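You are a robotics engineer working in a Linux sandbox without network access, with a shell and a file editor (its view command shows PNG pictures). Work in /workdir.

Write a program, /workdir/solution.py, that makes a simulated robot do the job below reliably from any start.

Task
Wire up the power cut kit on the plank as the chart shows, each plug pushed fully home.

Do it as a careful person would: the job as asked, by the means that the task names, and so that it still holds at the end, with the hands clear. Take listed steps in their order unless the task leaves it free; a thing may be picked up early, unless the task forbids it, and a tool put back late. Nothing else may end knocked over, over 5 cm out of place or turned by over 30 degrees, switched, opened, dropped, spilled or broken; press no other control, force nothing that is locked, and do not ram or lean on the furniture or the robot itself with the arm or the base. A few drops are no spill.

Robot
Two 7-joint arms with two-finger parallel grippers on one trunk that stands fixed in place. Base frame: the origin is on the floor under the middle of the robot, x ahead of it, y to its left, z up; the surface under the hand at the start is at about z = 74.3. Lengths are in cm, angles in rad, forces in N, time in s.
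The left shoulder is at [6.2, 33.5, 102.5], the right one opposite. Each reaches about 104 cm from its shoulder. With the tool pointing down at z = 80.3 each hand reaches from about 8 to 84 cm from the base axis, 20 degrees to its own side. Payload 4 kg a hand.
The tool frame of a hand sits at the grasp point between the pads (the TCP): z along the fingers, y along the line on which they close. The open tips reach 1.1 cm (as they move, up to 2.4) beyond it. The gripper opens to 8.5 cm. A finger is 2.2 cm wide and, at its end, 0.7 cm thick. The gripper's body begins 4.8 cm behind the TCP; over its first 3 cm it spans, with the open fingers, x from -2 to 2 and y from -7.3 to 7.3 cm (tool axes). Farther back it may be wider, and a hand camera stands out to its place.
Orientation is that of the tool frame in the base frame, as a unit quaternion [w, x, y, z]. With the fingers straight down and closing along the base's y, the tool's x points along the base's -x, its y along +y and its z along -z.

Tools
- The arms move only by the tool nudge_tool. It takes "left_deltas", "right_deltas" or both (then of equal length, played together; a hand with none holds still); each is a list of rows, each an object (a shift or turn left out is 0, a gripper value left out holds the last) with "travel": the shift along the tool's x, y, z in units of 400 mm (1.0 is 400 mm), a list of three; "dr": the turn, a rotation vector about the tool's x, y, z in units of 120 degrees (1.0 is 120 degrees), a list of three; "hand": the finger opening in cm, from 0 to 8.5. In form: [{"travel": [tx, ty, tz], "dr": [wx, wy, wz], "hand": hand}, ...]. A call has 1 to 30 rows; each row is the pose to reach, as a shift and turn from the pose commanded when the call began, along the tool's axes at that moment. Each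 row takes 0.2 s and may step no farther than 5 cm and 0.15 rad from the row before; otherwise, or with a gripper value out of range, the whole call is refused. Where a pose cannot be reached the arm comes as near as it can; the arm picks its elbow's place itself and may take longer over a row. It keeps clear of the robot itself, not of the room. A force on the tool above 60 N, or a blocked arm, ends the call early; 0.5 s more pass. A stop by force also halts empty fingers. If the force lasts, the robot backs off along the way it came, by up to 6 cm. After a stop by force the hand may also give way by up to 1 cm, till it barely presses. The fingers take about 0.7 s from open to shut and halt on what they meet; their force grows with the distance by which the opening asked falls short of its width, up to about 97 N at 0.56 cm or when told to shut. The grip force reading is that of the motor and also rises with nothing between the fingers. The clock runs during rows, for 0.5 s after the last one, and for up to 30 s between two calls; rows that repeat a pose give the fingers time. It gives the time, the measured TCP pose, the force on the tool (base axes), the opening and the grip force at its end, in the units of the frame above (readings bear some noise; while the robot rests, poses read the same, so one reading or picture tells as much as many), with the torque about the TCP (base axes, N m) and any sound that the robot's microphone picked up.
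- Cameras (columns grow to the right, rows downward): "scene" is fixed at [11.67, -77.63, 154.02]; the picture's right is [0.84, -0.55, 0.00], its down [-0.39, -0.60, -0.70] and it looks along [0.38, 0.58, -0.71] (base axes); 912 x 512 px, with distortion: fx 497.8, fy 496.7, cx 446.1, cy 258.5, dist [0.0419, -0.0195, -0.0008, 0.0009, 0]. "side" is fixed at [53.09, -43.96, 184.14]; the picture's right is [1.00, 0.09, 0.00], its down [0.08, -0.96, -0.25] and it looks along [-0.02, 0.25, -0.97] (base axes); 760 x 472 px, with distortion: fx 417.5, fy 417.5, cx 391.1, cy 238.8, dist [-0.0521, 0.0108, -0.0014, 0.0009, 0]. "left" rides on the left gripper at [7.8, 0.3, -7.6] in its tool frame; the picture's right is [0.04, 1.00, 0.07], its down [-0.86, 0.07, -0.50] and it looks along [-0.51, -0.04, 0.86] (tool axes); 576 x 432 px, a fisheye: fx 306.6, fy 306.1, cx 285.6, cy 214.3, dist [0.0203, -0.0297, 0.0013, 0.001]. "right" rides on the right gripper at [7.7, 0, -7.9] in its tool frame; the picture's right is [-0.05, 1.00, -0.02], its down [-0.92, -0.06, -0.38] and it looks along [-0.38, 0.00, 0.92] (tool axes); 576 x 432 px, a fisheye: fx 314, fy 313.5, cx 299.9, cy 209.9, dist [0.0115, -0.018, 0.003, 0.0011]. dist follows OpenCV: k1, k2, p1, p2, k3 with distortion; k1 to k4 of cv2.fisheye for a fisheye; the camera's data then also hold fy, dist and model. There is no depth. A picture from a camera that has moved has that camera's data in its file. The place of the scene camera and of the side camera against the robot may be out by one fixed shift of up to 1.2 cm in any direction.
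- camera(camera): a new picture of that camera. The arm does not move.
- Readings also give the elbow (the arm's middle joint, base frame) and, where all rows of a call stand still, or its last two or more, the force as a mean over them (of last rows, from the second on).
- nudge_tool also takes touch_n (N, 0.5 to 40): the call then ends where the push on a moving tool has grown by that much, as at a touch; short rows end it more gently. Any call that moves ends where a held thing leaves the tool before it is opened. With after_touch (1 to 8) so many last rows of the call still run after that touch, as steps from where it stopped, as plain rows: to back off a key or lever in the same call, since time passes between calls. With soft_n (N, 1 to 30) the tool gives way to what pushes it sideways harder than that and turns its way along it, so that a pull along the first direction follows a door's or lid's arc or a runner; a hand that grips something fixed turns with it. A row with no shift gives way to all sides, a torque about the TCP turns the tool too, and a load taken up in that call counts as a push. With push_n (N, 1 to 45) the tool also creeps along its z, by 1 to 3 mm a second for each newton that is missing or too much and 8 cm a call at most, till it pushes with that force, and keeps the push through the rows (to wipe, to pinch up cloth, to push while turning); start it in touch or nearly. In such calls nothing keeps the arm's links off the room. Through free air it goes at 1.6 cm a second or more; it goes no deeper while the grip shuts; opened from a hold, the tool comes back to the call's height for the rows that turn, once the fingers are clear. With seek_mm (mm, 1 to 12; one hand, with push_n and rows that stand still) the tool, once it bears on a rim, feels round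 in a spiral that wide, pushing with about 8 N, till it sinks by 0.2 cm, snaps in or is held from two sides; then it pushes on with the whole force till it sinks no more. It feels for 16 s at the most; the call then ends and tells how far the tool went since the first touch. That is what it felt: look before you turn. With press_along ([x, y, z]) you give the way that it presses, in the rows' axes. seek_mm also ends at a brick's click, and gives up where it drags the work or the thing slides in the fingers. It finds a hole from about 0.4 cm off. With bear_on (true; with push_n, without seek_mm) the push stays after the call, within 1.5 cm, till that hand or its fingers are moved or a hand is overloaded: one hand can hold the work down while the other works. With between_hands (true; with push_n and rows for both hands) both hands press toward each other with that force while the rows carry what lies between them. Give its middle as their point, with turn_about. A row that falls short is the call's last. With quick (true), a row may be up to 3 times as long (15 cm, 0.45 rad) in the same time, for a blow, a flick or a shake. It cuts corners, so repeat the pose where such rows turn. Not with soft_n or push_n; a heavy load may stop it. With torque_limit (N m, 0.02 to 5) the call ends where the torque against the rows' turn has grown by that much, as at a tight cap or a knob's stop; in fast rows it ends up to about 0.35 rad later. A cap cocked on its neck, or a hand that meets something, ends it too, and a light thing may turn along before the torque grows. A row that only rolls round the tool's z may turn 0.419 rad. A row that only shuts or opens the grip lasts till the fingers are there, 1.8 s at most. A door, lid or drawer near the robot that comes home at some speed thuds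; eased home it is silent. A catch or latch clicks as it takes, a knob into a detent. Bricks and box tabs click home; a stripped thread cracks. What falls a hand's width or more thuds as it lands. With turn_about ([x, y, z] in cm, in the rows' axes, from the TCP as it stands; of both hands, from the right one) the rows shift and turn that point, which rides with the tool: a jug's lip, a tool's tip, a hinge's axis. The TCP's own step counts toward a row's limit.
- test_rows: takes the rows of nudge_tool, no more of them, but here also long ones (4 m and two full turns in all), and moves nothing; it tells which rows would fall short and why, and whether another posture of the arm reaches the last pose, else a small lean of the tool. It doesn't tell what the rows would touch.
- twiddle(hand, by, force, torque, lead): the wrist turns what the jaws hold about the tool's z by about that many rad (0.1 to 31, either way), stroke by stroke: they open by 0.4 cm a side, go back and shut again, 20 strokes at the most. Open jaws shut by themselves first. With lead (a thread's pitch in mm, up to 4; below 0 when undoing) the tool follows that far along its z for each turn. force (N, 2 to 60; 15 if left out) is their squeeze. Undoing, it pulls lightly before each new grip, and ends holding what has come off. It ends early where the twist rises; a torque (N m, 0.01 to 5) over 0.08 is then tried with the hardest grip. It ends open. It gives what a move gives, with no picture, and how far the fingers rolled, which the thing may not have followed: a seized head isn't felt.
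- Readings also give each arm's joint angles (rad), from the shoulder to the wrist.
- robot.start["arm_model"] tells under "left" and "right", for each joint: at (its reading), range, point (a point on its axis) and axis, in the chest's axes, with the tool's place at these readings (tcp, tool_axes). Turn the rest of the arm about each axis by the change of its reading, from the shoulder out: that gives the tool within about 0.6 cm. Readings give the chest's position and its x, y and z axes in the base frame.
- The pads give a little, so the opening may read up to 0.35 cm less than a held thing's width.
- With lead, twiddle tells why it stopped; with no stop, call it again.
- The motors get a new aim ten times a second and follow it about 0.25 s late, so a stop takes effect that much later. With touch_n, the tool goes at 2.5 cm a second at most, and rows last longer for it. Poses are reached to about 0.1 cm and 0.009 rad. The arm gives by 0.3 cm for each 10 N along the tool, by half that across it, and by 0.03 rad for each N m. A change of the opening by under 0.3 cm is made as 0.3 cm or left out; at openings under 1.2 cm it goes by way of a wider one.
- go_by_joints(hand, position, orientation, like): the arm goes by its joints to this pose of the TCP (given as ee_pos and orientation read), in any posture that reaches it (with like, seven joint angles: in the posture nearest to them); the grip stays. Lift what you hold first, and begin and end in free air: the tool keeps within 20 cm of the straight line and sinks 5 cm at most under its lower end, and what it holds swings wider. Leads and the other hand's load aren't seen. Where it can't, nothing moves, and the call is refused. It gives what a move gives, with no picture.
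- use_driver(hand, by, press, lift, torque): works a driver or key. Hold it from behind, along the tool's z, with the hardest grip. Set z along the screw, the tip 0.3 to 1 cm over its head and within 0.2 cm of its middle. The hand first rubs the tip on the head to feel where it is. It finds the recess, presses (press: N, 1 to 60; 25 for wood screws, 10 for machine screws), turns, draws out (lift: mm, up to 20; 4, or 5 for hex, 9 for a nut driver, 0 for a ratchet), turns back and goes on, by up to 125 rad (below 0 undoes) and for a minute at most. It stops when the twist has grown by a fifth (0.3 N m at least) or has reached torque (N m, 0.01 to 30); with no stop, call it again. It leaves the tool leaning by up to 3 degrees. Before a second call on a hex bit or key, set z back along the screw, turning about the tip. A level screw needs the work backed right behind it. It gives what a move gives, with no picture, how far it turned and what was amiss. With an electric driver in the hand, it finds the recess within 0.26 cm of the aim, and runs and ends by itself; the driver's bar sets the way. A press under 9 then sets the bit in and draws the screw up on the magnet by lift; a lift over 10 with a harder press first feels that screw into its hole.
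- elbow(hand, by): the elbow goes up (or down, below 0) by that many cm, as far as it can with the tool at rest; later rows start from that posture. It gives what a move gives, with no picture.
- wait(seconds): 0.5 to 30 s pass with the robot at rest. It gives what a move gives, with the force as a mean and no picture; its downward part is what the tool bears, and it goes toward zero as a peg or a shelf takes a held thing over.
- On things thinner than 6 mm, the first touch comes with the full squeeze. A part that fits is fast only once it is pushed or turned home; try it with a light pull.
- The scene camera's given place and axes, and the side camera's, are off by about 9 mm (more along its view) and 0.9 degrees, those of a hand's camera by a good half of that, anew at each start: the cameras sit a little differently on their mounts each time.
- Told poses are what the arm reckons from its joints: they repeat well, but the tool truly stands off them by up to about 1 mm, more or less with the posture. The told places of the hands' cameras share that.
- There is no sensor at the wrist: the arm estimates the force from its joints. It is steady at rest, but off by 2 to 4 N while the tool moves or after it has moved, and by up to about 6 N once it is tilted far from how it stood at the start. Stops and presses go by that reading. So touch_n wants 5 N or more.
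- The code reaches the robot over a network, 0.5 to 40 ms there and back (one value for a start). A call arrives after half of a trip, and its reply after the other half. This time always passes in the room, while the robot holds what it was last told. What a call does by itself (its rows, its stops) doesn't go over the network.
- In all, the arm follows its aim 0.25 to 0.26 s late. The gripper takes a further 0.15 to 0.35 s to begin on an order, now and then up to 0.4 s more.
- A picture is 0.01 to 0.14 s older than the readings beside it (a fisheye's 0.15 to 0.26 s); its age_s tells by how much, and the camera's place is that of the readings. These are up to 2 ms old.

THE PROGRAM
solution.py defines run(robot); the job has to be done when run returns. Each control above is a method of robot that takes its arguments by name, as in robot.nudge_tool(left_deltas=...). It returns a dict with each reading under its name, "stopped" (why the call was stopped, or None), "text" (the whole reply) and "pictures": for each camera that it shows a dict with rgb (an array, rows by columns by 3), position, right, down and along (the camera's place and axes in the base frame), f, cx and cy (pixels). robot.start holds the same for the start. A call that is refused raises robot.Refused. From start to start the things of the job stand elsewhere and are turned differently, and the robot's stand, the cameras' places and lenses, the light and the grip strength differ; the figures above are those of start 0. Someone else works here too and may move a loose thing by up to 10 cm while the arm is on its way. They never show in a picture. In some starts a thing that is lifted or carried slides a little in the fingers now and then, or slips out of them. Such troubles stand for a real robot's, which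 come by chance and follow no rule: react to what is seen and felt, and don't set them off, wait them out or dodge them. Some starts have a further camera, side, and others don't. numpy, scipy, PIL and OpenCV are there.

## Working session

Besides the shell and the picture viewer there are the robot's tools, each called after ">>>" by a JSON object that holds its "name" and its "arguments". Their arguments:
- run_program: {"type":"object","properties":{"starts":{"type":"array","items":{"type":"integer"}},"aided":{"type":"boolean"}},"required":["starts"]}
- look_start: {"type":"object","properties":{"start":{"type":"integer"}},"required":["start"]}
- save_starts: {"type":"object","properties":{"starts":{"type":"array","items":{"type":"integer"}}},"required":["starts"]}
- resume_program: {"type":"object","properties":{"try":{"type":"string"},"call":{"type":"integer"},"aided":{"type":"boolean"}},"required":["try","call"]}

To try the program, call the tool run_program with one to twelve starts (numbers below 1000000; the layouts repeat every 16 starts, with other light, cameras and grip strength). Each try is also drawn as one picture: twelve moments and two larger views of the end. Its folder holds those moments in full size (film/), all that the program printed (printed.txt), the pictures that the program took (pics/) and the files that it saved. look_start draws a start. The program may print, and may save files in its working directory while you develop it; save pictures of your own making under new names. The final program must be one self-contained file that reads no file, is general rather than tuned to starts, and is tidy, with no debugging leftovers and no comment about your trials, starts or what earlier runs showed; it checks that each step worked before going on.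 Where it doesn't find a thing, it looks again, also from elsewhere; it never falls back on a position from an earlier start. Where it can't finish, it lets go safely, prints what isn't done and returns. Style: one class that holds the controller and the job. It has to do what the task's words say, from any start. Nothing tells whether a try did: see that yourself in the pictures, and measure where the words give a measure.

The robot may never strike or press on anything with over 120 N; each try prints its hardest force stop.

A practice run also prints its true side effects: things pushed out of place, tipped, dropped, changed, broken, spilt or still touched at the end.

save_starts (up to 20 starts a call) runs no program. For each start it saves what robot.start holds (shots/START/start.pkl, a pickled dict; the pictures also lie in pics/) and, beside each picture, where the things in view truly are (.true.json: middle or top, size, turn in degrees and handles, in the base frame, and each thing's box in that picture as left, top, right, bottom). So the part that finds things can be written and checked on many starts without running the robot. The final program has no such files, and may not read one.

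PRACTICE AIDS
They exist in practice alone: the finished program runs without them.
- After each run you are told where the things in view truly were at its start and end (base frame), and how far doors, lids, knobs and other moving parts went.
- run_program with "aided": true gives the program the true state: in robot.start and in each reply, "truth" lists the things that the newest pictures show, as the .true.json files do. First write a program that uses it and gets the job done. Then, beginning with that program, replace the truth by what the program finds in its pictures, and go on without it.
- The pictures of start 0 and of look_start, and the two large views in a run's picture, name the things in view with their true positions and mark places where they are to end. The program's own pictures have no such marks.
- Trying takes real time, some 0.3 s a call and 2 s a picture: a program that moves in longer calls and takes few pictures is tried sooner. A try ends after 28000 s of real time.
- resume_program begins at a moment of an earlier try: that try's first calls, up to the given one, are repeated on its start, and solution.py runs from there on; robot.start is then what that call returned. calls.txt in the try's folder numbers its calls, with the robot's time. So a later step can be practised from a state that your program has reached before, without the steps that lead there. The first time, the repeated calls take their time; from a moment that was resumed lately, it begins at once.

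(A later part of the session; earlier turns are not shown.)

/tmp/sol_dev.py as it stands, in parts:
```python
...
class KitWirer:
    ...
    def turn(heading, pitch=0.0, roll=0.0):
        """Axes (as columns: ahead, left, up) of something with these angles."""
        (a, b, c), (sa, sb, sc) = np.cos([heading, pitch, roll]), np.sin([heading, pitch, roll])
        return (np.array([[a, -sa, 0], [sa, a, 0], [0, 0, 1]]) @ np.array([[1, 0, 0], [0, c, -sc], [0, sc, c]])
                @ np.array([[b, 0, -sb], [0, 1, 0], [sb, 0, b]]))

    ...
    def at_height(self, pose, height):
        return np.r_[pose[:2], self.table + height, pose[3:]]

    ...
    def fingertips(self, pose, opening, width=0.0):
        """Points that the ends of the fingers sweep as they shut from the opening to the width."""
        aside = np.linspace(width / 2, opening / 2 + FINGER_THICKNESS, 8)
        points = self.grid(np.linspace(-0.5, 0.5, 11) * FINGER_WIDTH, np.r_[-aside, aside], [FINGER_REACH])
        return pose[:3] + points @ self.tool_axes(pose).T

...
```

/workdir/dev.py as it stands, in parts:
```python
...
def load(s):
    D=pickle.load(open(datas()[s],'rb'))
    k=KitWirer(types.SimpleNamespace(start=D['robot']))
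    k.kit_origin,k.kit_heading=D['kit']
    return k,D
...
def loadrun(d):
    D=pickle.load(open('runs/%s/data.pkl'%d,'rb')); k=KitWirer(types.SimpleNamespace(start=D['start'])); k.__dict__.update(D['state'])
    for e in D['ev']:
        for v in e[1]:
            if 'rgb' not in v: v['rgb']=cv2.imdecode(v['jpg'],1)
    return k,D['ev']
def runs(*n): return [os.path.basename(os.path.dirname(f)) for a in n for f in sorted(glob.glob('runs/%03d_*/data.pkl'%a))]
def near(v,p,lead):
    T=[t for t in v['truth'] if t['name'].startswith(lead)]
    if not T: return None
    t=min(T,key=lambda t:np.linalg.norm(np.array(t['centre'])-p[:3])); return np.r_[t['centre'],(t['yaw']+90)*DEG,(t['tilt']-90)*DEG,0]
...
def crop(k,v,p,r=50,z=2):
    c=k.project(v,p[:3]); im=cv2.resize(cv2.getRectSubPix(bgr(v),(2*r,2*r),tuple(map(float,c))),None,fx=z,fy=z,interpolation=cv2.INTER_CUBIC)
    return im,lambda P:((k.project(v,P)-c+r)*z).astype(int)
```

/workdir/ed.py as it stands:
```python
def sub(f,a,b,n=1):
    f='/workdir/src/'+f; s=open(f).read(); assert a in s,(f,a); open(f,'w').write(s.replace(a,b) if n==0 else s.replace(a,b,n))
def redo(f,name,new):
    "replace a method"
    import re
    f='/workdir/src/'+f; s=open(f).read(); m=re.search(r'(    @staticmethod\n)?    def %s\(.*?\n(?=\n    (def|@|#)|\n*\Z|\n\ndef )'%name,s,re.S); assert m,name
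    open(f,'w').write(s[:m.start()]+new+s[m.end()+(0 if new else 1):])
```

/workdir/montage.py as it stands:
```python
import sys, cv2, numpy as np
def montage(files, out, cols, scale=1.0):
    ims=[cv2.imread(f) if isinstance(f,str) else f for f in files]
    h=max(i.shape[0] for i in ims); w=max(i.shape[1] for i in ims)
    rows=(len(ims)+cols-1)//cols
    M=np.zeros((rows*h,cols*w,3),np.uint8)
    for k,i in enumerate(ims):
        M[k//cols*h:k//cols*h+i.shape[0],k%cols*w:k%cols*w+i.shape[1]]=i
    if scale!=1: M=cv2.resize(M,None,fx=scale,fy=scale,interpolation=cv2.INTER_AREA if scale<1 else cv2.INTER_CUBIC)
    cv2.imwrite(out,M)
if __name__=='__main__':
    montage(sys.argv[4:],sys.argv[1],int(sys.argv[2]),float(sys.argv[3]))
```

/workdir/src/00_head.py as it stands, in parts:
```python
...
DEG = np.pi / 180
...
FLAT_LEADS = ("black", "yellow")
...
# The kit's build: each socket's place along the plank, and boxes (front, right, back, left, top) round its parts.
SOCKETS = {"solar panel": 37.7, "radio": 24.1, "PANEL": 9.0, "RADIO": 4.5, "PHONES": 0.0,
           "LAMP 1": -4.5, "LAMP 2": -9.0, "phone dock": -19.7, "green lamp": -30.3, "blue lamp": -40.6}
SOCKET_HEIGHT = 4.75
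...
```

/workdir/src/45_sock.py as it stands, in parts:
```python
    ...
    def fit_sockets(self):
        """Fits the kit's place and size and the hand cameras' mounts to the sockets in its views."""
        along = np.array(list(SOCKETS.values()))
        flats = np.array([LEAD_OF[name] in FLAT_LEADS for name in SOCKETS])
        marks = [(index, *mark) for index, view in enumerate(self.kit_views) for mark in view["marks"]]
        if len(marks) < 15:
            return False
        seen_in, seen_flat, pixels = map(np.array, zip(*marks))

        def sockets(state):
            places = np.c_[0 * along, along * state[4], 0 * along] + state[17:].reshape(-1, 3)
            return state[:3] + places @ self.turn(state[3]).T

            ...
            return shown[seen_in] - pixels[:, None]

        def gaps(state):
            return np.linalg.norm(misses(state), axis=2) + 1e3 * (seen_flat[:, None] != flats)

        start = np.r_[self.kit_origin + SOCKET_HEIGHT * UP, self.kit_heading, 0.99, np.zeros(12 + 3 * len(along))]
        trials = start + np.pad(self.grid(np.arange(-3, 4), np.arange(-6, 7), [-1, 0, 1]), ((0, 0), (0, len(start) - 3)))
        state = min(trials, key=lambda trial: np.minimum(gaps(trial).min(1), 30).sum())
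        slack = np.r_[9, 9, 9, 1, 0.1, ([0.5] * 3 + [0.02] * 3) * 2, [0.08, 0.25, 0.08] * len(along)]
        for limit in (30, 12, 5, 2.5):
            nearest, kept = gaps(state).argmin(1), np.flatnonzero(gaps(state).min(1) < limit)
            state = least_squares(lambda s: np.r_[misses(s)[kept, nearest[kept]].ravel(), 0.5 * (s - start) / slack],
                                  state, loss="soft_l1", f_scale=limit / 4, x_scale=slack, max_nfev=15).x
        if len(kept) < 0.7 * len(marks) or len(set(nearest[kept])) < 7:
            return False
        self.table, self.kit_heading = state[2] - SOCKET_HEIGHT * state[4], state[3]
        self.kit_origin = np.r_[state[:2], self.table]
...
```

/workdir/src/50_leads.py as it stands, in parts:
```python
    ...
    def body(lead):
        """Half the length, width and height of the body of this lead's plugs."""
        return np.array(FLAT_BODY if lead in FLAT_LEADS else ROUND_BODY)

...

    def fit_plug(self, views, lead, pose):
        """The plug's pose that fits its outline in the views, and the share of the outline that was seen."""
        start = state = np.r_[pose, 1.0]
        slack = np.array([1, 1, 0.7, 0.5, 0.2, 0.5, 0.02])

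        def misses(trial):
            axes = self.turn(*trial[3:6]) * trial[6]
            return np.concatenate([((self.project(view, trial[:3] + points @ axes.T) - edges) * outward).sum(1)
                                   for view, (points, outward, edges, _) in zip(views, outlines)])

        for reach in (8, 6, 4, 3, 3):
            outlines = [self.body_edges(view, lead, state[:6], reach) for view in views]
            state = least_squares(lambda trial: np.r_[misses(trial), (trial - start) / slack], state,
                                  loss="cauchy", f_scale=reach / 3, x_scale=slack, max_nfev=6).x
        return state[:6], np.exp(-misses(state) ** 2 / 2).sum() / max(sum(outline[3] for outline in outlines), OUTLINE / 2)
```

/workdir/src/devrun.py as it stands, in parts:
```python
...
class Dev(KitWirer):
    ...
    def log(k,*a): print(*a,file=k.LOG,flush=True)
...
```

View /workdir/v/a.png

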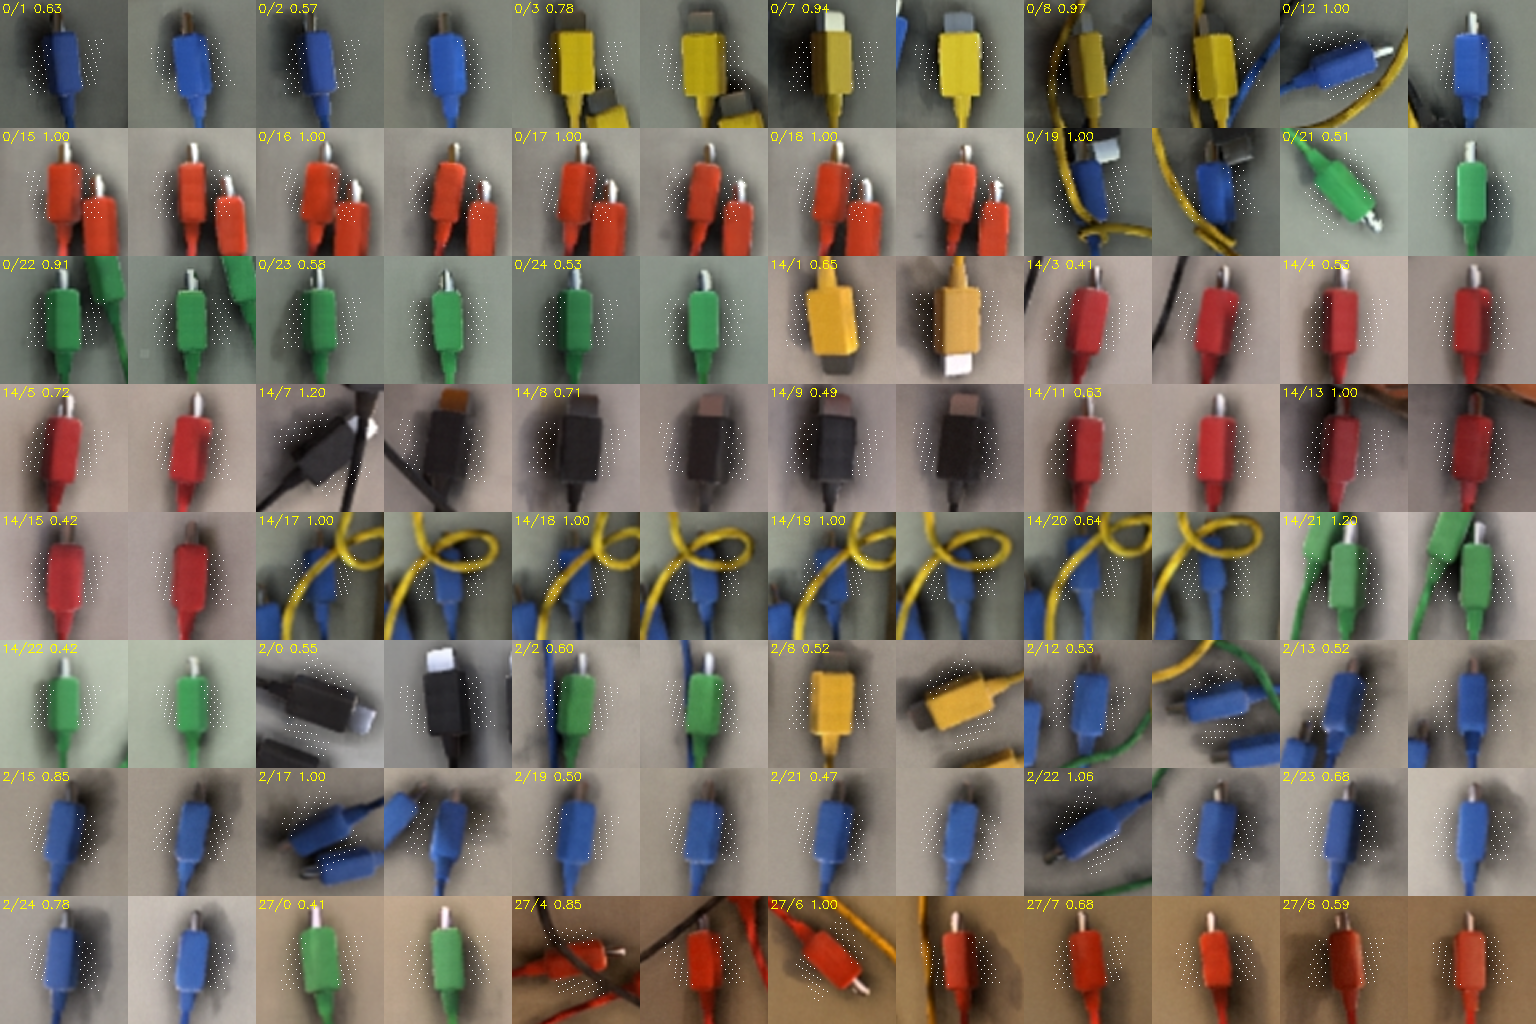

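```bash
cd /workdir; cat > sec.sh <<'E'
#!/bin/bash
# sec.sh run round [grep]
awk -v n=$2 '/^=====/{p=($2==n)} p' runs/$1/log.txt | sed -E 's/ +/ /g; s/stopped in row [0-9]+ \([a-z]+ hand\): //; s/nudge //' | cut -c1-150 | grep -E "${3:-.}"
E
chmod +x sec.sh; ./sec.sh 013_start0 0 | tail -n +8 | head -50; echo; ./sec.sh 013_start0 11 'FIT|HELD|ROCK|TAKE'; ./sec.sh 013_start0 6 'FIT|HELD|ROCK|TAKE'; echo; ./sec.sh 013_start0 15 | tail -9;  ./sec.sh 013_start6 3 | tail -9; ./sec.sh 013_start6 15 | tail -10
cat > t15.py <<'E'
from dev import *
import sys
ims=[]
for a in sys.argv[1:]:
    d,ns=a.split(':'); ns=list(map(int,ns.split(','))); k,ev=loadrun(d); n=-1
    for e in ev:
        if e[0]=='survey': n+=1
        if e[0]=='shift' and n in ns and e[5]:
            _,V,name,p,w,r=e; row=[]
            for v in V:
                im,pr=crop(k,v,(p+r[1]-[0,0,2,0,0,0])/2,125,1); row.append(im)
                for P in pr(k.fingertips(r[1],r[2],r[2])[::2]): cv2.circle(im,tuple(map(int,P)),0,(255,255,255))
            im=np.hstack(row); cv2.putText(im,'%s/%d %s'%(d[9:],n,name),(2,12),0,.4,(0,255,255),1); ims.append(im)
montage(ims,'v/a.png',3)
E
python3 t15.py 013_start0:15,16,19 013_start6:3,4,15,16,17,20 013_start14:17,18,25
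```

```text
 l [ -24.93 22.71 2.69 -142.83 29.2 0.15] [-0.7 -0.6 -0.4] 2.67 168.9 
 l [ -24.92 22.71 2.71 -142.83 29.2 0.15] [-0.6 -0.5 -0.3] 1.67 170.2 
TAKE -0.01 1.67
 l [-6.67 4.49 8.96 0.09 32.97 0.18] [-0.6 -0.2 -0.6] 1.64 187.9 
 l [-5.02 4.45 7.07 0.06 32.98 0.07] [-0.3 -0.2 0. ] 1.64 189.8 
HELD RADIO tip err [0.08 0. 0.31] [-0.23 4. ]
 l [-3.79 4.43 7.02 0.17 32.98 0.03] [-0.7 -1.6 -1.4] 1.64 193.7 
 l [-3.51 4.34 7.3 -0.07 31.64 0.36] [-18.7 4.7 2.4] 1.64 197.4 18 
ROCK 18 [ 0.03 -0.09 0.12]
 l [-3.54 4.52 7.31 -0.27 32.86 0.16] [-5.1 -0.6 -1.7] 1.64 198.2 
 l [-3.62 4.58 7.22 -0.16 32.86 0.12] [-3.1 0.9 -1.1] 1.64 198.9 
 l [-4.2 4.64 7.02 -0.16 32.86 0.12] [ 0. -0.5 -1.5] 1.64 200.1 
 l [-3.82 4.41 7.02 0.24 33.35 -0.08] [-0.7 -0.2 -0.6] 1.64 203.9 
 l [-3.07 4.65 7.33 -1.5 28.22 -2.28] [-1.2 0.3 -1.8] 1.64 216.9 10 it sank and bears again, or is held from two sides; the comm 
 l [-2.98 4.62 7.39 -1.67 26.87 -1.76] [-16.3 4.8 -0.3] 1.64 220.7 18 
ROCK 18 [ 0.34 -0. -0.07]
 l [-3.05 4.67 7.34 -1.95 28. -2.19] [-3.1 -1.3 -2.3] 1.64 221.4 
 l [-2.79 4.64 7.58 -1.87 23.8 -1.52] [-25.4 4.8 0.8] 1.67 225.1 27 
ROCK 27 [ 0.38 0.02 -0.06]
 l [-2.9 4.63 7.46 -1.88 25.81 -1.8 ] [-19.5 4.1 -1.9] 1.67 225.9 
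 l [-2.98 4.67 7.38 -2.07 27.18 -2.35] [-9. -1.1 -2.2] 1.67 226.6 
 l [-3.01 4.66 7.35 -1.99 27.77 -2.43] [-2.7 -1.8 -1.4] 1.67 227.4 
 l [-2.26 4.65 7.54 -2.6 20.12 -1.02] [-1.1 0.8 -1.2] 1.67 231.6 36 the arm was blocked; the commanded pose is now the measured 
ROCK 36 [ 0.71 0.02 -0.3 ]
 l [-2.3 4.65 7.51 -2.51 20.83 -1.08] [ 6.2 -2.5 -3.1] 1.67 232.7 
 l [-2.32 4.63 7.47 -2.56 21.55 -1.24] [14.9 -5.8 -3.7] 1.67 233.9 
 l [-2.36 4.62 7.44 -2.48 22.25 -1.3 ] [20.8 -6.6 -4.9] 1.67 235.0 
 l [-4.29 4.26 6.73 -2.51 20.02 -1.16] [-0.1 -1.1 -0.6] 1.67 236.9 
 l [-12.96 -5.89 3.19 -2.56 29.82 -0.19] [-0.9 -0.7 -1.5] 1.67 250.3 
 l [-12.88 -5.93 3.19 -2.56 29.82 -0.19] [-0.6 -0.4 -1.8] 2.67 251.4 
 l [-14.92 -5.77 7.7 -2.56 29.82 -0.19] [-0.9 0.2 -1. ] 2.73 254.0 
 l [-14.88 -5.78 10.97 -2.56 29.82 -0.19] [0. 0. 0.4] 2.67 255.5 
 l [-18.59 12.37 27.08 0.13 8.76 -0.14] [-1.3 0.7 -0.5] 8.53 257.4 
 l [-18.53 36.3 27.18 0.14 8.75 -0.03] [-0.8 0. -0.7] 8.53 261.2 
 l [-37.98 55.12 33.97 8.89 0.23 -0.23] [ 0.6 0.5 -1.7] 8.53 264.6 
 r [-18.2 -11.99 27.15 -0.18 9.18 0.26] [ 1.2 -0.6 -0.6] 8.53 267.4 
 r [-18.19 -35.91 27.01 -0.09 8.86 -0. ] [ 1.4 0.1 -0.8] 8.53 271.1 

FIT 2 [ -21.9 -17.97 0.56 -114.62 -9.12 0.98] true [-22.24 -18.45 0.48 245.77 -5. 0. ]
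FIT 3 [ -21.92 -17.96 0.52 -114.21 -9.69 -4.13] true [-22.24 -18.45 0.48 245.77 -5. 0. ]
TAKE -0.04 1.67
HELD RADIO tip err [0.58 0.04 0.46] [-0.23 12. ]
ROCK 18 [-0.57 -0. -0.1 ]
ROCK 18 [-0.47 0.61 -0.09]
ROCK 18 [-0.45 0.58 0.39]
ROCK 18 [-0.25 -0.08 -0.6 ]
FIT 2 [-16.43 20.33 0.49 109.44 0. 0. ] true [-16.38 20.3 0.48 -70.23 0. 0. ]
FIT 3 [-16.4 20.24 0.89 109.58 0.01 -47.13] true [-16.38 20.3 0.48 -70.23 0. 0. ]
TAKE 0.0 1.67
HELD phone dock tip err [-4.35 0.06 -0.36] [178.77 3. ]
ROCK 18 [0.05 0.01 0.03]
ROCK 18 [ 0.42 -0.03 0.92]
ROCK 27 [ 0.46 -0.06 0.79]
ROCK 36 [2.5 0.13 2.07]

TAKE 0.09 0.0
 r [ -7.05 9.64 2.9 -81.93 2.11 14.89] [-0.1 1.5 1.1] 1.61 1376.3 
 r [ -8.07 9.59 7.8 -81.93 2.11 14.89] [ 1.7 1. -0.4] 1.61 1379.0 
 r [ -8.09 9.56 10.96 -81.93 2.11 14.89] [-0.7 0.7 0. ] 1.61 1380.5 
 r [-18.31 -11.95 26.94 0.13 8.76 -0.14] [1. 0.7 1.7] 8.53 1383.6 
 r [-18.28 -36.02 26.93 0.14 8.75 -0.03] [-0.1 -1.2 2. ] 8.53 1387.0 
 r [-23.22 -38.13 33.93 8.77 0.34 0.23] [-0.3 1.7 2.1] 8.53 1389.8 
 l [-18.55 12.25 27.13 0.03 8.85 0.1 ] [ 0.1 -0.7 -0.6] 8.53 1392.8 
 l [-18.46 36.19 27.17 0.04 8.84 0.22] [-0.7 -0.3 0. ] 8.53 1396.6 
TAKE 0.06 0.0
 l [-19.51 22.15 2.52 46.16 0.05 0.11] [ 0.1 0.6 -1.3] 1.6 366.4 
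 l [-19.51 22.15 7.45 46.16 0.05 0.11] [ 2.6 1.5 -0.5] 1.6 368.9 
 l [-19.53 22.2 10.99 46.11 0. -0. ] [ 1.5 0.6 -1.4] 1.6 369.6 
 l [-18.29 12.33 27.35 0.13 8.72 0.03] [1.5 1.7 0.6] 8.48 371.7 
 l [-18.36 36.29 27.29 0.12 8.83 -0.09] [ 2.4 1.8 -0.4] 8.48 374.8 
 l [-33.24 39.3 34. -1.02 0.34 -0.11] [-0.5 1.5 0. ] 8.48 377.7 
 r [-18.56 -12.33 27.03 0.01 8.83 -0.08] [ 2.1 -0.8 0.2] 8.52 381.2 
 r [-18.64 -36.34 26.99 0.02 8.83 0.03] [ 1.1 -1.4 0. ] 8.52 384.2 
 r [ -5.49 -10.69 6.36 130.73 -9.84 -11.6 ] [ 0.7 -1.7 2.1] 2.04 1054.6 
 r [ -5.51 -10.69 6.23 130.71 -9.98 -11.29] [ 1.3 -3. -0.2] 0.0 1055.7 
TAKE 3.28 0.0
 r [ -5.56 -10.69 6.22 130.71 -10.02 -11.18] [ 0.3 -2.6 -0.1] 1.6 1056.8 
 r [ -6.58 -10.68 11.06 130.71 -9.98 -11.29] [ 1. -2. -0.4] 1.6 1059.3 
 r [-18.51 -12.27 27.02 -0.33 8.6 0.06] [ 1.6 -1.3 -0.4] 8.52 1063.6 
 r [-18.64 -36.32 27.05 -0.32 8.61 0.18] [ 1.8 -1. 0.1] 8.52 1066.7 
 r [-34.56 -55.55 34.14 -0.91 0.11 -0.11] [ 1.3 -2. 0.4] 8.52 1070.2 
 l [-18.2 12.25 27.36 0.25 8.83 0.13] [ 0.5 -0.5 -1.3] 8.48 1072.5 
 l [-18.43 36.34 27.43 0.14 8.83 0.14] [1.5 0.1 0.2] 8.48 1075.6 
```

View /workdir/v/a.png

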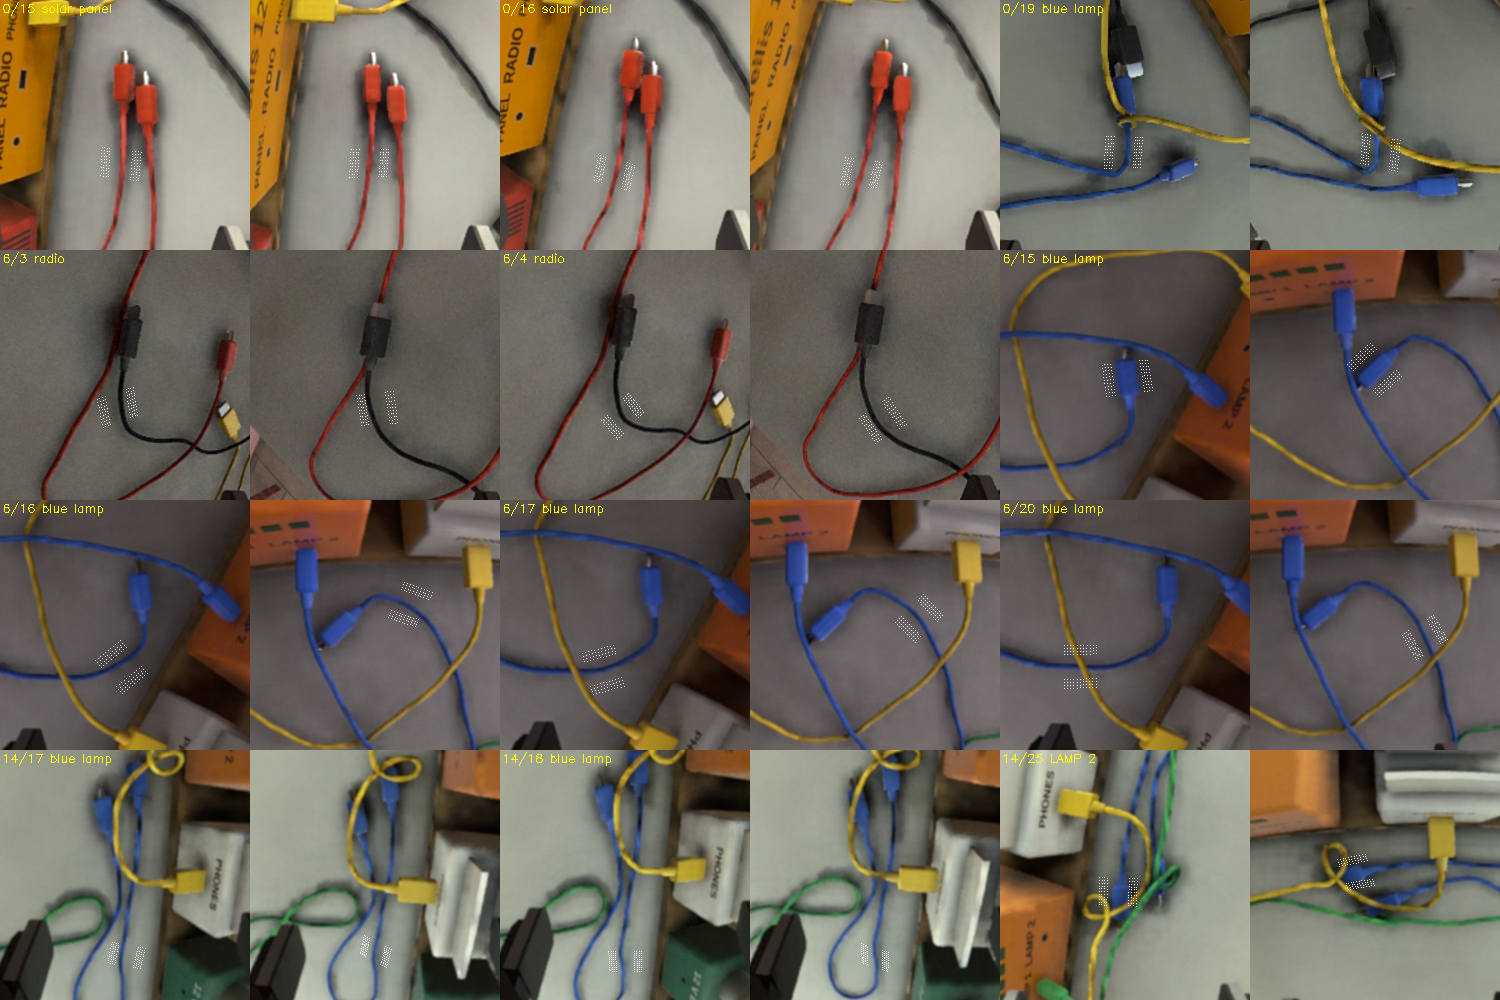

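```bash
cd /workdir; for d in runs/013_*; do echo $d $(grep -h TAKE $d/log.txt | awk '{printf "%s/%s ",$2,$3}'); done; for d in runs/013_*; do echo $d $(grep -h HELD $d/log.txt | sed -E 's/HELD |tip err //g'); done;  grep -h SEAT runs/013_start{2,14}/log.txt | sed -E 's/SEAT //; s/ +/ /g' | tr '\n' ';'; ./sec.sh 013_start0 0 FIT; python3 - <<'E'
from dev import *
for d in runs(13):
    k,ev=loadrun(d); print(d,round(k.table,2),np.median([t['foot_top_z'][0] for t in k.robot.start['truth'] if t['name'].endswith('plug')]),list(map(int,k.sightings.values())),[t['size'] for t in k.robot.start['truth'] if t['name'] in('red plug','black plug')][::2])
E
```

```text
runs/013_start0 -0.01/1.67 -0.01/1.21 -0.01/0.59 0.02/0.15 -0.0/1.64 -0.07/0.59 0.0/1.67 -0.03/0.15 0.12/0.96 0.07/0.65 -0.05/1.67 -0.04/1.67 0.14/0.25 0.08/0.12 0.05/0.96 0.09/0.0 0.01/0.0 0.04/0.0 0.05/0.0 -0.02/0.03 -0.03/0.56 -0.01/1.21 0.05/0.19 -0.02/0.19 -0.05/0.15 0.03/1.21
runs/013_start14 0.03/1.67 -0.0/0.59 0.03/1.77 -0.02/1.24 0.04/1.24 0.03/1.24 0.03/1.67 -0.06/0.56 -0.0/0.28 -0.01/0.65 0.01/1.67 -0.0/0.28 -0.02/1.24 -0.0/0.65 -0.01/0.56 -0.07/0.65 0.01/1.24 -0.0/0.0 -0.04/0.0 -0.03/0.0 -0.0/0.0 -0.01/0.28 -0.03/1.24 0.02/1.24 -0.03/1.24 0.92/0.0
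runs/013_start2 0.0/1.67 -0.04/1.19 0.03/1.19 0.02/1.29 0.06/1.22 0.0/1.19 0.05/1.67 0.03/1.67 -0.02/0.61 -0.03/1.67 -0.01/0.61 -0.03/1.67 -0.03/0.24 -0.01/0.17 0.01/1.19 -0.0/0.61 -0.0/1.19 -0.07/0.51 -0.05/1.29 -0.03/1.22 0.04/1.22 -0.03/0.17 -0.07/0.61 0.03/0.61 -0.03/0.61 -0.05/1.22
runs/013_start27 -0.04/0.55 -0.05/1.61 -0.0/1.68 0.03/1.61 0.01/0.6 -0.01/1.15 0.02/0.6 0.08/1.15 0.03/0.55 0.03/0.6 -0.03/0.55 -0.03/0.12 0.0/0.19 0.15/0.24 0.04/1.2 0.04/1.2 0.01/1.15 -0.02/0.17 -0.03/1.2 0.01/1.2 0.13/0.29 1.08/0.0 0.13/0.29 0.13/0.31 0.13/0.19 0.01/0.6
runs/013_start29 0.08/0.56 0.09/0.28 0.06/0.56 0.06/0.56 0.08/1.16 0.01/0.2 0.06/0.08 0.06/0.6 0.05/0.6 0.53/0.0 0.05/1.59 0.08/0.2 0.04/1.59 0.05/0.16 0.07/0.2 0.08/0.56 0.06/1.16 0.02/1.16 0.08/0.24 0.06/0.6 0.01/1.16 0.02/1.16 0.05/0.12 0.06/0.12 0.06/0.6 0.04/1.16
runs/013_start6 0.02/1.68 0.01/0.2 0.02/1.0 0.06/0.0 -0.02/0.08 0.05/0.04 0.04/0.12 -0.08/1.68 0.02/0.64 -0.02/0.24 0.03/0.64 0.07/1.68 0.01/1.68 0.02/0.64 -0.01/1.24 3.28/0.0 -0.04/0.0 0.02/0.0 3.21/0.0 -0.01/0.0 0.95/0.0 0.02/0.2 -0.02/1.24 -0.02/0.64 -0.02/0.2 0.02/0.24
runs/013_start0 RADIO [0.08 0. 0.31] [-0.23 4. ] PHONES [0.04 0.01 0.03] [-0.23 3. ] phone dock [-4.35 0.06 -0.36] [178.77 3. ] phone dock [-4.47 0.03 -0.04] [180.77 4. ] RADIO [0.58 0.04 0.46] [-0.23 12. ] LAMP 1 [-0.03 0.03 -0.1 ] [-0.23 3. ]
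runs/013_start14 PHONES [-0.07 -0.01 -0.13] [0.23 3. ] phone dock [-0.06 0.06 -0.06] [2.23 3. ] RADIO [ 0.16 -0.07 -0.07] [-0.77 3. ] radio [-0.03 0.04 -0.14] [0.23 5. ] PANEL [-0.01 -0. -0.09] [-0.77 3. ] solar panel [-2.22 -2.24 -0.06] [-89.77 4. ] green lamp [-4.46 0.05 -0.08] [179.23 3. ] LAMP 1 [-4.39 -0.04 -0.1 ] [179.23 3. ]
runs/013_start2 green lamp [ 0.01 -0. -0.02] [0.23 3. ] LAMP 1 [-0.01 0.11 -0.05] [1.23 3. ] solar panel [-0.11 -0.03 0.02] [-0.77 3. ] PANEL [-0.16 0.04 0.05] [-0.77 3. ] RADIO [ 0.06 -0.05 0.1 ] [-0.77 3. ] radio [ 0.01 0.06 -0.05] [0.23 3. ] phone dock [-0.04 0.04 -0.02] [0.23 2. ] PHONES [-0.04 0.13 0.01] [0.23 2. ] blue lamp [-2.24 -2.18 0.03] [267.22 3. ] LAMP 2 [0. 0.06 0.06] [0.22 3. ]
runs/013_start27 RADIO [ 0.11 -0.1 -0.53] [-0.96 3. ] radio [ 0.03 0.03 -0.13] [0.04 3. ] PANEL [ 0.04 -0.03 -0.06] [0.04 3. ] solar panel [ 0.04 -0.06 0.14] [0.04 6. ] green lamp [ 0.09 -0.09 -0.06] [0.04 6. ] LAMP 1 [ 0.06 -0.06 -0.08] [0.04 3. ] blue lamp [-0.22 -0.05 0.1 ] [1.04 7. ]
runs/013_start29 LAMP 2 [ 0.02 -0.02 0.03] [0.81 0. ] PHONES [-0.06 0. 0.11] [-0.19 3. ] phone dock [0.05 0.03 0.1 ] [-0.19 2. ] LAMP 1 [ 0.06 -0.07 0.16] [-0.19 3. ] green lamp [0.02 0.01 0.04] [-0.18 3. ] PANEL [-0.06 -0.02 0.06] [-0.18 5. ]
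runs/013_start6 RADIO [ 0.2 0.06 -0.13] [-0.02 3. ] radio [ 0.11 -0.01 0.13] [-0.02 6. ] phone dock [-0.14 -0.07 0.11] [-0.02 6. ] PHONES [-0.02 -0.01 -0.01] [-0.02 3. ] LAMP 2 [ 0.08 -0.05 0.01] [-0.02 3. ] blue lamp [ 0.06 -0.08 0.11] [-0.02 4. ]
green lamp 0.05 [-1.26 0.05 -0. ];LAMP 1 0.07 [-1.36 0.05 -0.13];solar panel 0.08 [-1.39 0.06 -0.02];PANEL 0.07 [-1.41 0.09 -0.01];RADIO 0.21 [-1.4 0.08 -0.02];radio 0.24 [-1.44 -0.01 -0.13];phone dock 0.22 [-1.28 0.1 0.01];PHONES 0.23 [-1.38 0.07 -0.03];blue lamp 0.07 [-1.24 0.07 0.05];LAMP 2 0.09 [-1.33 0.03 -0.03];PHONES 0.21 [-1.24 0.02 -0.08];phone dock 0.23 [-1.27 -0.02 -0.04];RADIO 0.19 [-1.32 -0.03 -0.05];radio 0.21 [-1.31 -0.03 -0.05];PANEL 0.06 [-1.28 0.03 -0.05];solar panel 0.03 [-1.29 0.04 -0.07];green lamp 0.01 [-1.28 -0.01 -0.05];LAMP 1 0.06 [-1.31 -0.04 -0.06];FIT 2 [ -25.88 21.92 0.1 -144.22 -3.21 19.8 ] true [-25.82 21.77 0.38 217.77 0. 0. ]
FIT 3 [ -25.87 21.92 0.12 -142.87 -0.73 24.12] true [-25.82 21.77 0.38 217.77 0. 0. ]
013_start0 74.42 74.3 [3, 4, 5, 5, 6, 6, 5, 6, 5, 3] [[1.2, 1.2, 4.5], [1.7, 1.0, 4.4]]
013_start14 74.83 74.7 [3, 3, 5, 3, 4, 5, 6, 6, 3, 4] [[1.2, 1.2, 4.5], [1.7, 1.0, 4.5]]
013_start2 73.3 73.3 [4, 5, 6, 6, 7, 6, 5, 5, 3, 3] [[1.2, 1.2, 4.5], [1.7, 1.0, 4.4]]
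013_start27 75.02 74.9 [3, 5, 4, 4, 5, 5, 4, 4, 3, 2] [[1.2, 1.2, 4.3], [1.6, 1.0, 4.3]]
013_start29 74.52 74.6 [3, 4, 6, 5, 5, 6, 5, 5, 2, 2] [[1.2, 1.2, 4.3], [1.6, 0.9, 4.2]]
013_start6 74.83 74.7 [3, 5, 6, 5, 7, 5, 5, 4, 5, 3] [[1.2, 1.2, 4.5], [1.7, 1.0, 4.5]]
```

```bash
cd /workdir; python3 - <<'E'
from ed import *
sub('45_sock.py','np.c_[0 * along, along * state[4], 0 * along]','np.c_[0 * along, along * np.where(on_battery, state[4], 1), 0 * along]')
sub('45_sock.py','''        flats = np.array''','''        on_battery = np.array([name.isupper() for name in SOCKETS])
        flats = np.array''')
sub('45_sock.py','[0.08, 0.25, 0.08] * len(along)]','np.where(on_battery[:, None], 0.03, [0.08, 0.25, 0.05]).ravel()]')
sub('00_head.py','"solar panel": 37.7, "radio": 24.1','"solar panel": 37.5, "radio": 24.0')
sub('00_head.py','"phone dock": -19.7, "green lamp": -30.3, "blue lamp": -40.6','"phone dock": -19.6, "green lamp": -30.2, "blue lamp": -40.3')
sub('50_leads.py','def fit_plug(self, views, lead, pose):','def fit_plug(self, views, lead, pose, level=False):')
sub('50_leads.py','slack = np.array([1, 1, 0.7, 0.5, 0.2, 0.5, 0.02])','slack = np.array([1, 1, 0.005, 0.5, 0.002, 0.002, 0.02] if level else [1, 1, 0.7, 0.5, 0.2, 0.5, 0.02])')
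E
cat > t16.py <<'E'
from dev import *
import sys
R=[]
for d in runs(*map(int,sys.argv[1:])):
    k,ev=loadrun(d); n=-1; k.table=np.median([t['foot_top_z'][0] for t in k.robot.start['truth'] if t['name'].endswith('plug')])+.03
    for e in ev:
        if e[0]=='survey': n+=1
        if e[0]=='close':
            _,V,l,g,p=e
            if len(V)==2: g0=g
            t=near(V[-1],g,l); g=k.at_height(g0,k.body(l)[2]); a,sa=k.fit_plug(V,l,g,True); b,sb=k.fit_plug(V,l,g)
            c,sc=k.fit_plug(V,l,np.r_[g[:2],k.table+.83,g[3],0,np.pi/2]) if l in FLAT_LEADS else (b,0)
            R.append((d[9:],n,l,len(V),t[2]-k.table,t[4]/DEG,[(s,np.r_[(q-t)[:3]@k.turn(q[3]),(q[4]-t[4])/DEG,q[5]/DEG]) for q,s in ((a,sa),(b,sb),(c,sc))]))
            for v in V: v.pop('leads',0)
pickle.dump(R,open('/tmp/R.pkl','wb'))
E
python3 t16.py 13; python3 - <<'E'
import pickle,numpy as np
R=pickle.load(open('/tmp/R.pkl','rb'))
for d,n,l,nv,z,p,F in R:
    if l=='black' or (l=='yellow' and F[0][0]<max(F[1][0],F[2][0])-.03): print(d,n,l[0],nv,'z%.1f p%d'%(z,p),*['|%.2f %.1f %.1f %.1f p%d r%d'%(s,*e) for s,e in F])
for flat in (1,0):
    x=[F[1][0]-F[0][0] for d,n,l,nv,z,p,F in R if l not in('black','yellow') and (abs(p)<2 and z<.68)==flat]; print(flat,len(x),np.percentile(x,[0,10,25,50,75,90,100]).round(2))
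E
```

```text
0 0 b 2 z0.5 p0 |0.64 -0.1 -0.0 0.0 p0 r0 |0.84 -0.0 -0.2 -0.3 p-3 r20 |0.69 -0.0 0.1 0.1 p9 r110
0 0 b 3 z0.5 p0 |0.57 -0.1 -0.0 0.0 p0 r0 |0.71 -0.0 -0.1 -0.2 p-1 r24 |0.57 -0.0 0.1 0.2 p5 r109
0 3 y 2 z0.5 p0 |0.71 0.1 -0.1 0.0 p0 r0 |0.87 0.0 -0.2 0.2 p0 r35 |0.92 -0.0 -0.2 0.2 p-3 r81
0 4 y 2 z0.7 p-9 |0.73 0.0 -0.1 -0.0 p8 r0 |0.92 -0.1 -0.1 -0.0 p0 r23 |0.66 -0.1 -0.1 -0.1 p2 r85
0 4 y 3 z0.7 p-9 |0.69 -0.0 -0.1 -0.0 p8 r0 |0.80 -0.1 -0.1 -0.0 p0 r-4 |0.08 -0.4 -0.3 -0.1 p26 r86
0 5 y 2 z0.8 p0 |0.75 0.2 -0.0 0.1 p0 r0 |0.82 0.1 -0.0 0.1 p-1 r25 |0.89 -0.0 -0.0 0.1 p0 r90
0 6 y 2 z0.6 p0 |0.70 -0.0 0.0 -0.1 p0 r0 |0.84 0.0 0.0 0.2 p-1 r8 |0.76 -0.1 0.3 0.7 p0 r95
0 6 y 3 z0.6 p0 |0.73 -0.0 0.0 -0.1 p0 r0 |0.83 0.0 0.0 0.2 p-1 r6 |0.67 -0.0 0.3 0.7 p2 r96
0 7 y 2 z0.8 p0 |0.78 0.1 -0.0 0.1 p0 r0 |0.91 0.0 -0.0 0.1 p0 r30 |0.94 -0.0 -0.0 0.0 p2 r85
0 8 y 2 z0.9 p-1 |0.51 -0.0 0.1 -0.4 p1 r0 |0.71 0.0 0.1 -0.0 p1 r-31 |0.76 0.1 -0.0 0.1 p0 r77
0 9 y 2 z0.9 p-2 |0.76 0.3 -0.1 0.0 p1 r0 |0.84 0.2 -0.1 0.0 p0 r24 |0.89 0.1 -0.1 -0.0 p-1 r88
0 10 y 2 z0.7 p0 |0.80 0.2 -0.1 0.0 p0 r0 |0.88 0.1 -0.1 0.1 p-2 r26 |0.85 0.0 -0.1 0.0 p-1 r90
0 10 y 3 z0.7 p0 |0.72 0.1 -0.1 0.0 p0 r0 |0.77 0.1 -0.1 0.0 p-1 r11 |0.61 0.0 -0.1 0.0 p-1 r90
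0 11 b 2 z0.6 p-5 |0.70 -0.6 0.1 -0.1 p4 r0 |0.76 -0.6 0.1 0.1 p-4 r0 |0.74 -0.6 0.2 0.1 p19 r130
0 11 b 3 z0.6 p-5 |0.68 -0.6 0.1 -0.1 p5 r0 |0.65 -0.6 0.1 0.2 p-1 r0 |0.71 -0.6 0.1 -0.0 p7 r175
0 13 b 2 z1.0 p0 |0.51 -0.1 -0.1 -0.5 p0 r0 |0.60 -0.0 -0.1 -0.7 p2 r-3 |0.66 0.0 0.1 -0.4 p-7 r111
0 14 b 2 z0.8 p0 |0.74 -0.2 -0.1 -0.0 p0 r0 |0.86 -0.0 -0.1 0.0 p0 r-30 |0.90 -0.0 -0.1 -0.0 p2 r91
0 14 b 3 z0.8 p0 |0.40 -0.1 0.1 -0.3 p0 r0 |0.66 0.0 -0.1 0.0 p0 r-30 |0.81 -0.0 -0.1 -0.0 p0 r88
0 20 b 2 z0.8 p0 |0.72 -0.3 -0.1 -0.0 p0 r0 |0.89 -0.1 -0.1 0.0 p0 r34 |0.89 0.0 -0.1 -0.0 p0 r91
14 1 y 2 z0.7 p-8 |0.62 0.0 -0.0 -0.1 p7 r0 |0.81 0.0 0.1 0.2 p-1 r-37 |0.78 0.0 0.1 0.2 p33 r105
14 2 y 2 z0.7 p0 |0.85 0.1 0.0 0.1 p0 r0 |0.95 0.0 0.1 0.0 p-1 r-24 |0.93 -0.0 0.0 0.0 p0 r90
14 2 y 3 z0.7 p0 |0.77 0.0 -0.0 0.0 p0 r0 |0.84 0.0 0.0 0.0 p-2 r13 |0.67 -0.0 0.0 0.0 p0 r90
14 6 b 2 z0.5 p0 |0.88 -0.1 0.1 -0.0 p0 r0 |0.94 -0.1 0.1 -0.0 p0 r24 |0.70 -0.1 -0.1 0.2 p0 r72
14 6 b 3 z0.5 p0 |0.78 -0.1 0.0 0.0 p0 r0 |0.84 -0.1 0.1 -0.0 p0 r7 |0.65 -0.1 0.2 -0.2 p0 r79
14 7 b 2 z0.5 p0 |0.62 -0.2 0.1 0.0 p0 r0 |0.64 -0.2 0.2 -0.2 p-3 r-12 |0.62 -0.1 -0.0 0.2 p2 r77
14 8 b 2 z0.7 p0 |0.68 0.1 -0.0 -0.2 p0 r0 |0.72 0.1 0.0 -0.1 p0 r-15 |0.76 0.1 0.2 0.1 p2 r113
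14 9 b 2 z0.6 p-4 |0.69 0.0 0.0 -0.1 p3 r0 |0.71 0.0 0.0 -0.0 p1 r-13 |0.69 0.1 -0.1 0.2 p-1 r73
14 10 b 2 z0.6 p-4 |0.82 -0.0 0.1 -0.1 p3 r0 |0.80 0.0 0.2 -0.5 p1 r20 |0.83 -0.0 0.0 -0.0 p4 r57
14 10 b 3 z0.6 p-4 |0.71 -0.0 0.0 -0.1 p3 r0 |0.75 -0.0 0.0 -0.0 p0 r0 |0.56 0.1 -0.2 0.4 p-3 r82
2 0 b 2 z0.5 p0 |0.85 -0.1 0.1 -0.1 p0 r0 |0.92 -0.1 0.1 -0.1 p0 r22 |0.73 -0.1 0.2 0.1 p0 r103
2 6 b 2 z0.5 p0 |0.87 -0.0 0.1 -0.0 p0 r0 |0.95 0.1 0.1 -0.0 p0 r-24 |0.74 0.1 -0.0 0.1 p1 r80
2 6 b 3 z0.5 p0 |0.88 -0.0 0.1 -0.0 p0 r0 |0.89 -0.0 0.1 -0.0 p0 r-2 |0.59 0.1 0.1 -0.1 p0 r91
2 7 b 2 z0.5 p0 |0.90 -0.1 -0.0 0.0 p0 r0 |0.93 -0.0 0.1 0.2 p0 r15 |0.88 -0.1 -0.0 0.1 p1 r131
2 7 b 3 z0.5 p0 |0.87 -0.1 -0.0 0.0 p0 r0 |0.73 -0.1 -0.1 -0.0 p1 r0 |0.86 -0.1 -0.0 0.0 p3 r124
2 8 y 2 z0.5 p0 |0.69 0.0 -0.0 0.0 p0 r0 |0.90 -0.0 0.0 0.2 p0 r-36 |0.91 -0.0 0.0 0.1 p0 r99
2 9 y 2 z0.5 p-1 |0.86 0.0 0.0 -0.0 p0 r0 |0.97 -0.1 0.0 -0.1 p0 r-23 |0.90 -0.1 0.0 -0.1 p0 r91
2 9 y 3 z0.5 p-1 |0.81 -0.0 0.0 0.0 p0 r0 |0.84 -0.0 0.0 -0.0 p0 r0 |0.65 -0.1 0.0 -0.1 p0 r91
2 10 y 2 z0.5 p0 |0.76 0.0 -0.0 0.0 p0 r0 |0.90 -0.1 0.0 0.2 p0 r-37 |0.93 -0.1 0.0 0.1 p-4 r100
2 11 y 2 z0.5 p0 |0.86 0.0 -0.1 -0.0 p0 r0 |0.95 -0.1 -0.1 -0.1 p0 r-20 |0.90 -0.1 -0.2 0.0 p0 r83
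27 1 b 2 z0.5 p0 |0.84 -0.1 0.1 0.0 p0 r0 |0.86 -0.0 0.1 0.0 p1 r-2 |0.80 -0.2 0.1 -0.1 p7 r80
27 1 b 3 z0.5 p0 |0.82 -0.1 0.1 0.0 p0 r0 |0.81 -0.1 0.1 -0.0 p2 r1 |0.68 -0.1 0.1 -0.1 p-2 r80
27 2 b 2 z0.5 p0 |0.71 -0.0 0.1 0.0 p0 r0 |0.81 0.0 0.1 -0.0 p2 r-22 |0.73 -0.0 0.2 0.2 p-2 r105
27 3 b 2 z0.5 p0 |0.91 -0.1 0.0 -0.1 p0 r0 |0.96 -0.0 0.1 -0.1 p0 r-19 |0.86 0.1 0.0 -0.1 p2 r92
27 3 b 3 z0.5 p0 |0.87 -0.1 0.0 -0.1 p0 r0 |0.86 -0.1 0.0 -0.1 p0 r2 |0.58 0.0 0.0 -0.1 p3 r92
29 0 y 2 z0.5 p0 |0.78 0.1 -0.0 0.0 p0 r0 |0.95 0.0 0.1 0.2 p0 r-37 |0.95 -0.0 0.0 0.1 p-3 r99
29 9 y 2 z0.6 p-4 |0.82 0.1 -0.0 0.0 p3 r0 |0.92 0.1 -0.1 0.0 p0 r20 |0.81 0.0 -0.1 -0.0 p2 r89
29 10 y 2 z0.5 p-1 |0.82 0.0 -0.1 0.0 p0 r0 |0.93 -0.0 -0.1 0.1 p0 r23 |0.87 -0.1 -0.1 0.0 p3 r87
29 10 y 3 z0.5 p-1 |0.80 -0.0 -0.0 0.0 p0 r0 |0.83 -0.0 -0.0 0.1 p-2 r-1 |0.67 -0.0 -0.2 -0.2 p2 r100
29 12 y 2 z0.5 p-1 |0.87 -0.0 0.0 0.0 p0 r0 |0.96 -0.0 0.0 0.1 p1 r22 |0.83 -0.1 0.0 0.0 p5 r88
6 0 b 2 z0.5 p0 |0.89 -0.1 -0.2 0.0 p0 r0 |0.94 -0.1 -0.0 0.3 p1 r16 |0.76 -0.0 0.0 0.4 p-1 r100
6 0 b 3 z0.5 p0 |0.88 -0.1 -0.2 0.0 p0 r0 |0.90 -0.1 -0.2 0.0 p1 r-4 |0.69 -0.0 0.0 0.4 p-2 r98
6 1 b 2 z1.0 p-3 |0.44 -0.5 0.2 -0.5 p3 r0 |0.68 -0.0 0.3 -0.6 p-3 r30 |0.75 -0.0 0.2 -0.5 p-9 r73
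6 2 b 2 z1.2 p-8 |0.52 -0.4 0.4 -0.7 p7 r0 |0.64 -0.4 0.4 -0.7 p-7 r26 |0.39 -0.1 0.9 -0.1 p28 r123
6 2 b 3 z1.2 p-8 |0.47 -0.6 0.4 -0.7 p7 r0 |0.56 -0.5 0.4 -0.6 p-11 r-2 |0.42 0.3 0.5 -0.6 p70 r108
6 3 b 2 z1.0 p0 |0.59 -0.3 0.4 -0.5 p0 r0 |0.73 -0.1 0.2 -0.2 p0 r-27 |0.89 -0.2 0.1 0.1 p2 r72
6 4 b 2 z1.0 p0 |0.67 -0.2 0.1 -0.1 p0 r0 |0.75 -0.0 0.1 -0.1 p1 r-36 |0.86 -0.1 -0.0 0.1 p9 r74
6 5 b 2 z1.0 p0 |0.51 -0.0 0.1 -0.5 p0 r0 |0.73 -0.1 0.1 0.0 p0 r-29 |0.83 -0.2 0.0 0.2 p2 r77
6 6 b 2 z1.0 p0 |0.65 -0.3 0.1 -0.0 p0 r0 |0.73 -0.1 0.1 -0.0 p2 r-32 |0.78 -0.2 0.1 0.1 p2 r81
6 7 b 2 z0.7 p-7 |0.77 -0.1 0.0 -0.2 p6 r0 |0.87 -0.1 0.1 0.1 p0 r-1 |0.77 0.0 0.3 0.3 p18 r99
6 7 b 3 z0.7 p-7 |0.80 -0.1 0.0 -0.2 p6 r0 |0.89 -0.1 0.1 -0.0 p-1 r3 |0.68 0.2 0.3 0.4 p44 r97
6 12 y 2 z0.5 p0 |0.85 0.1 0.1 0.2 p0 r0 |0.96 0.1 0.1 0.2 p0 r-24 |0.70 0.1 0.0 0.4 p1 r83
6 12 y 3 z0.5 p0 |0.78 0.1 0.1 0.2 p0 r0 |0.82 0.1 0.1 0.2 p-1 r5 |0.69 0.0 0.2 -0.0 p-2 r79
1 89 [-0.06  0.01  0.02  0.04  0.08  0.15  0.21]
0 41 [0.01 0.04 0.07 0.14 0.28 0.36 0.53]
```

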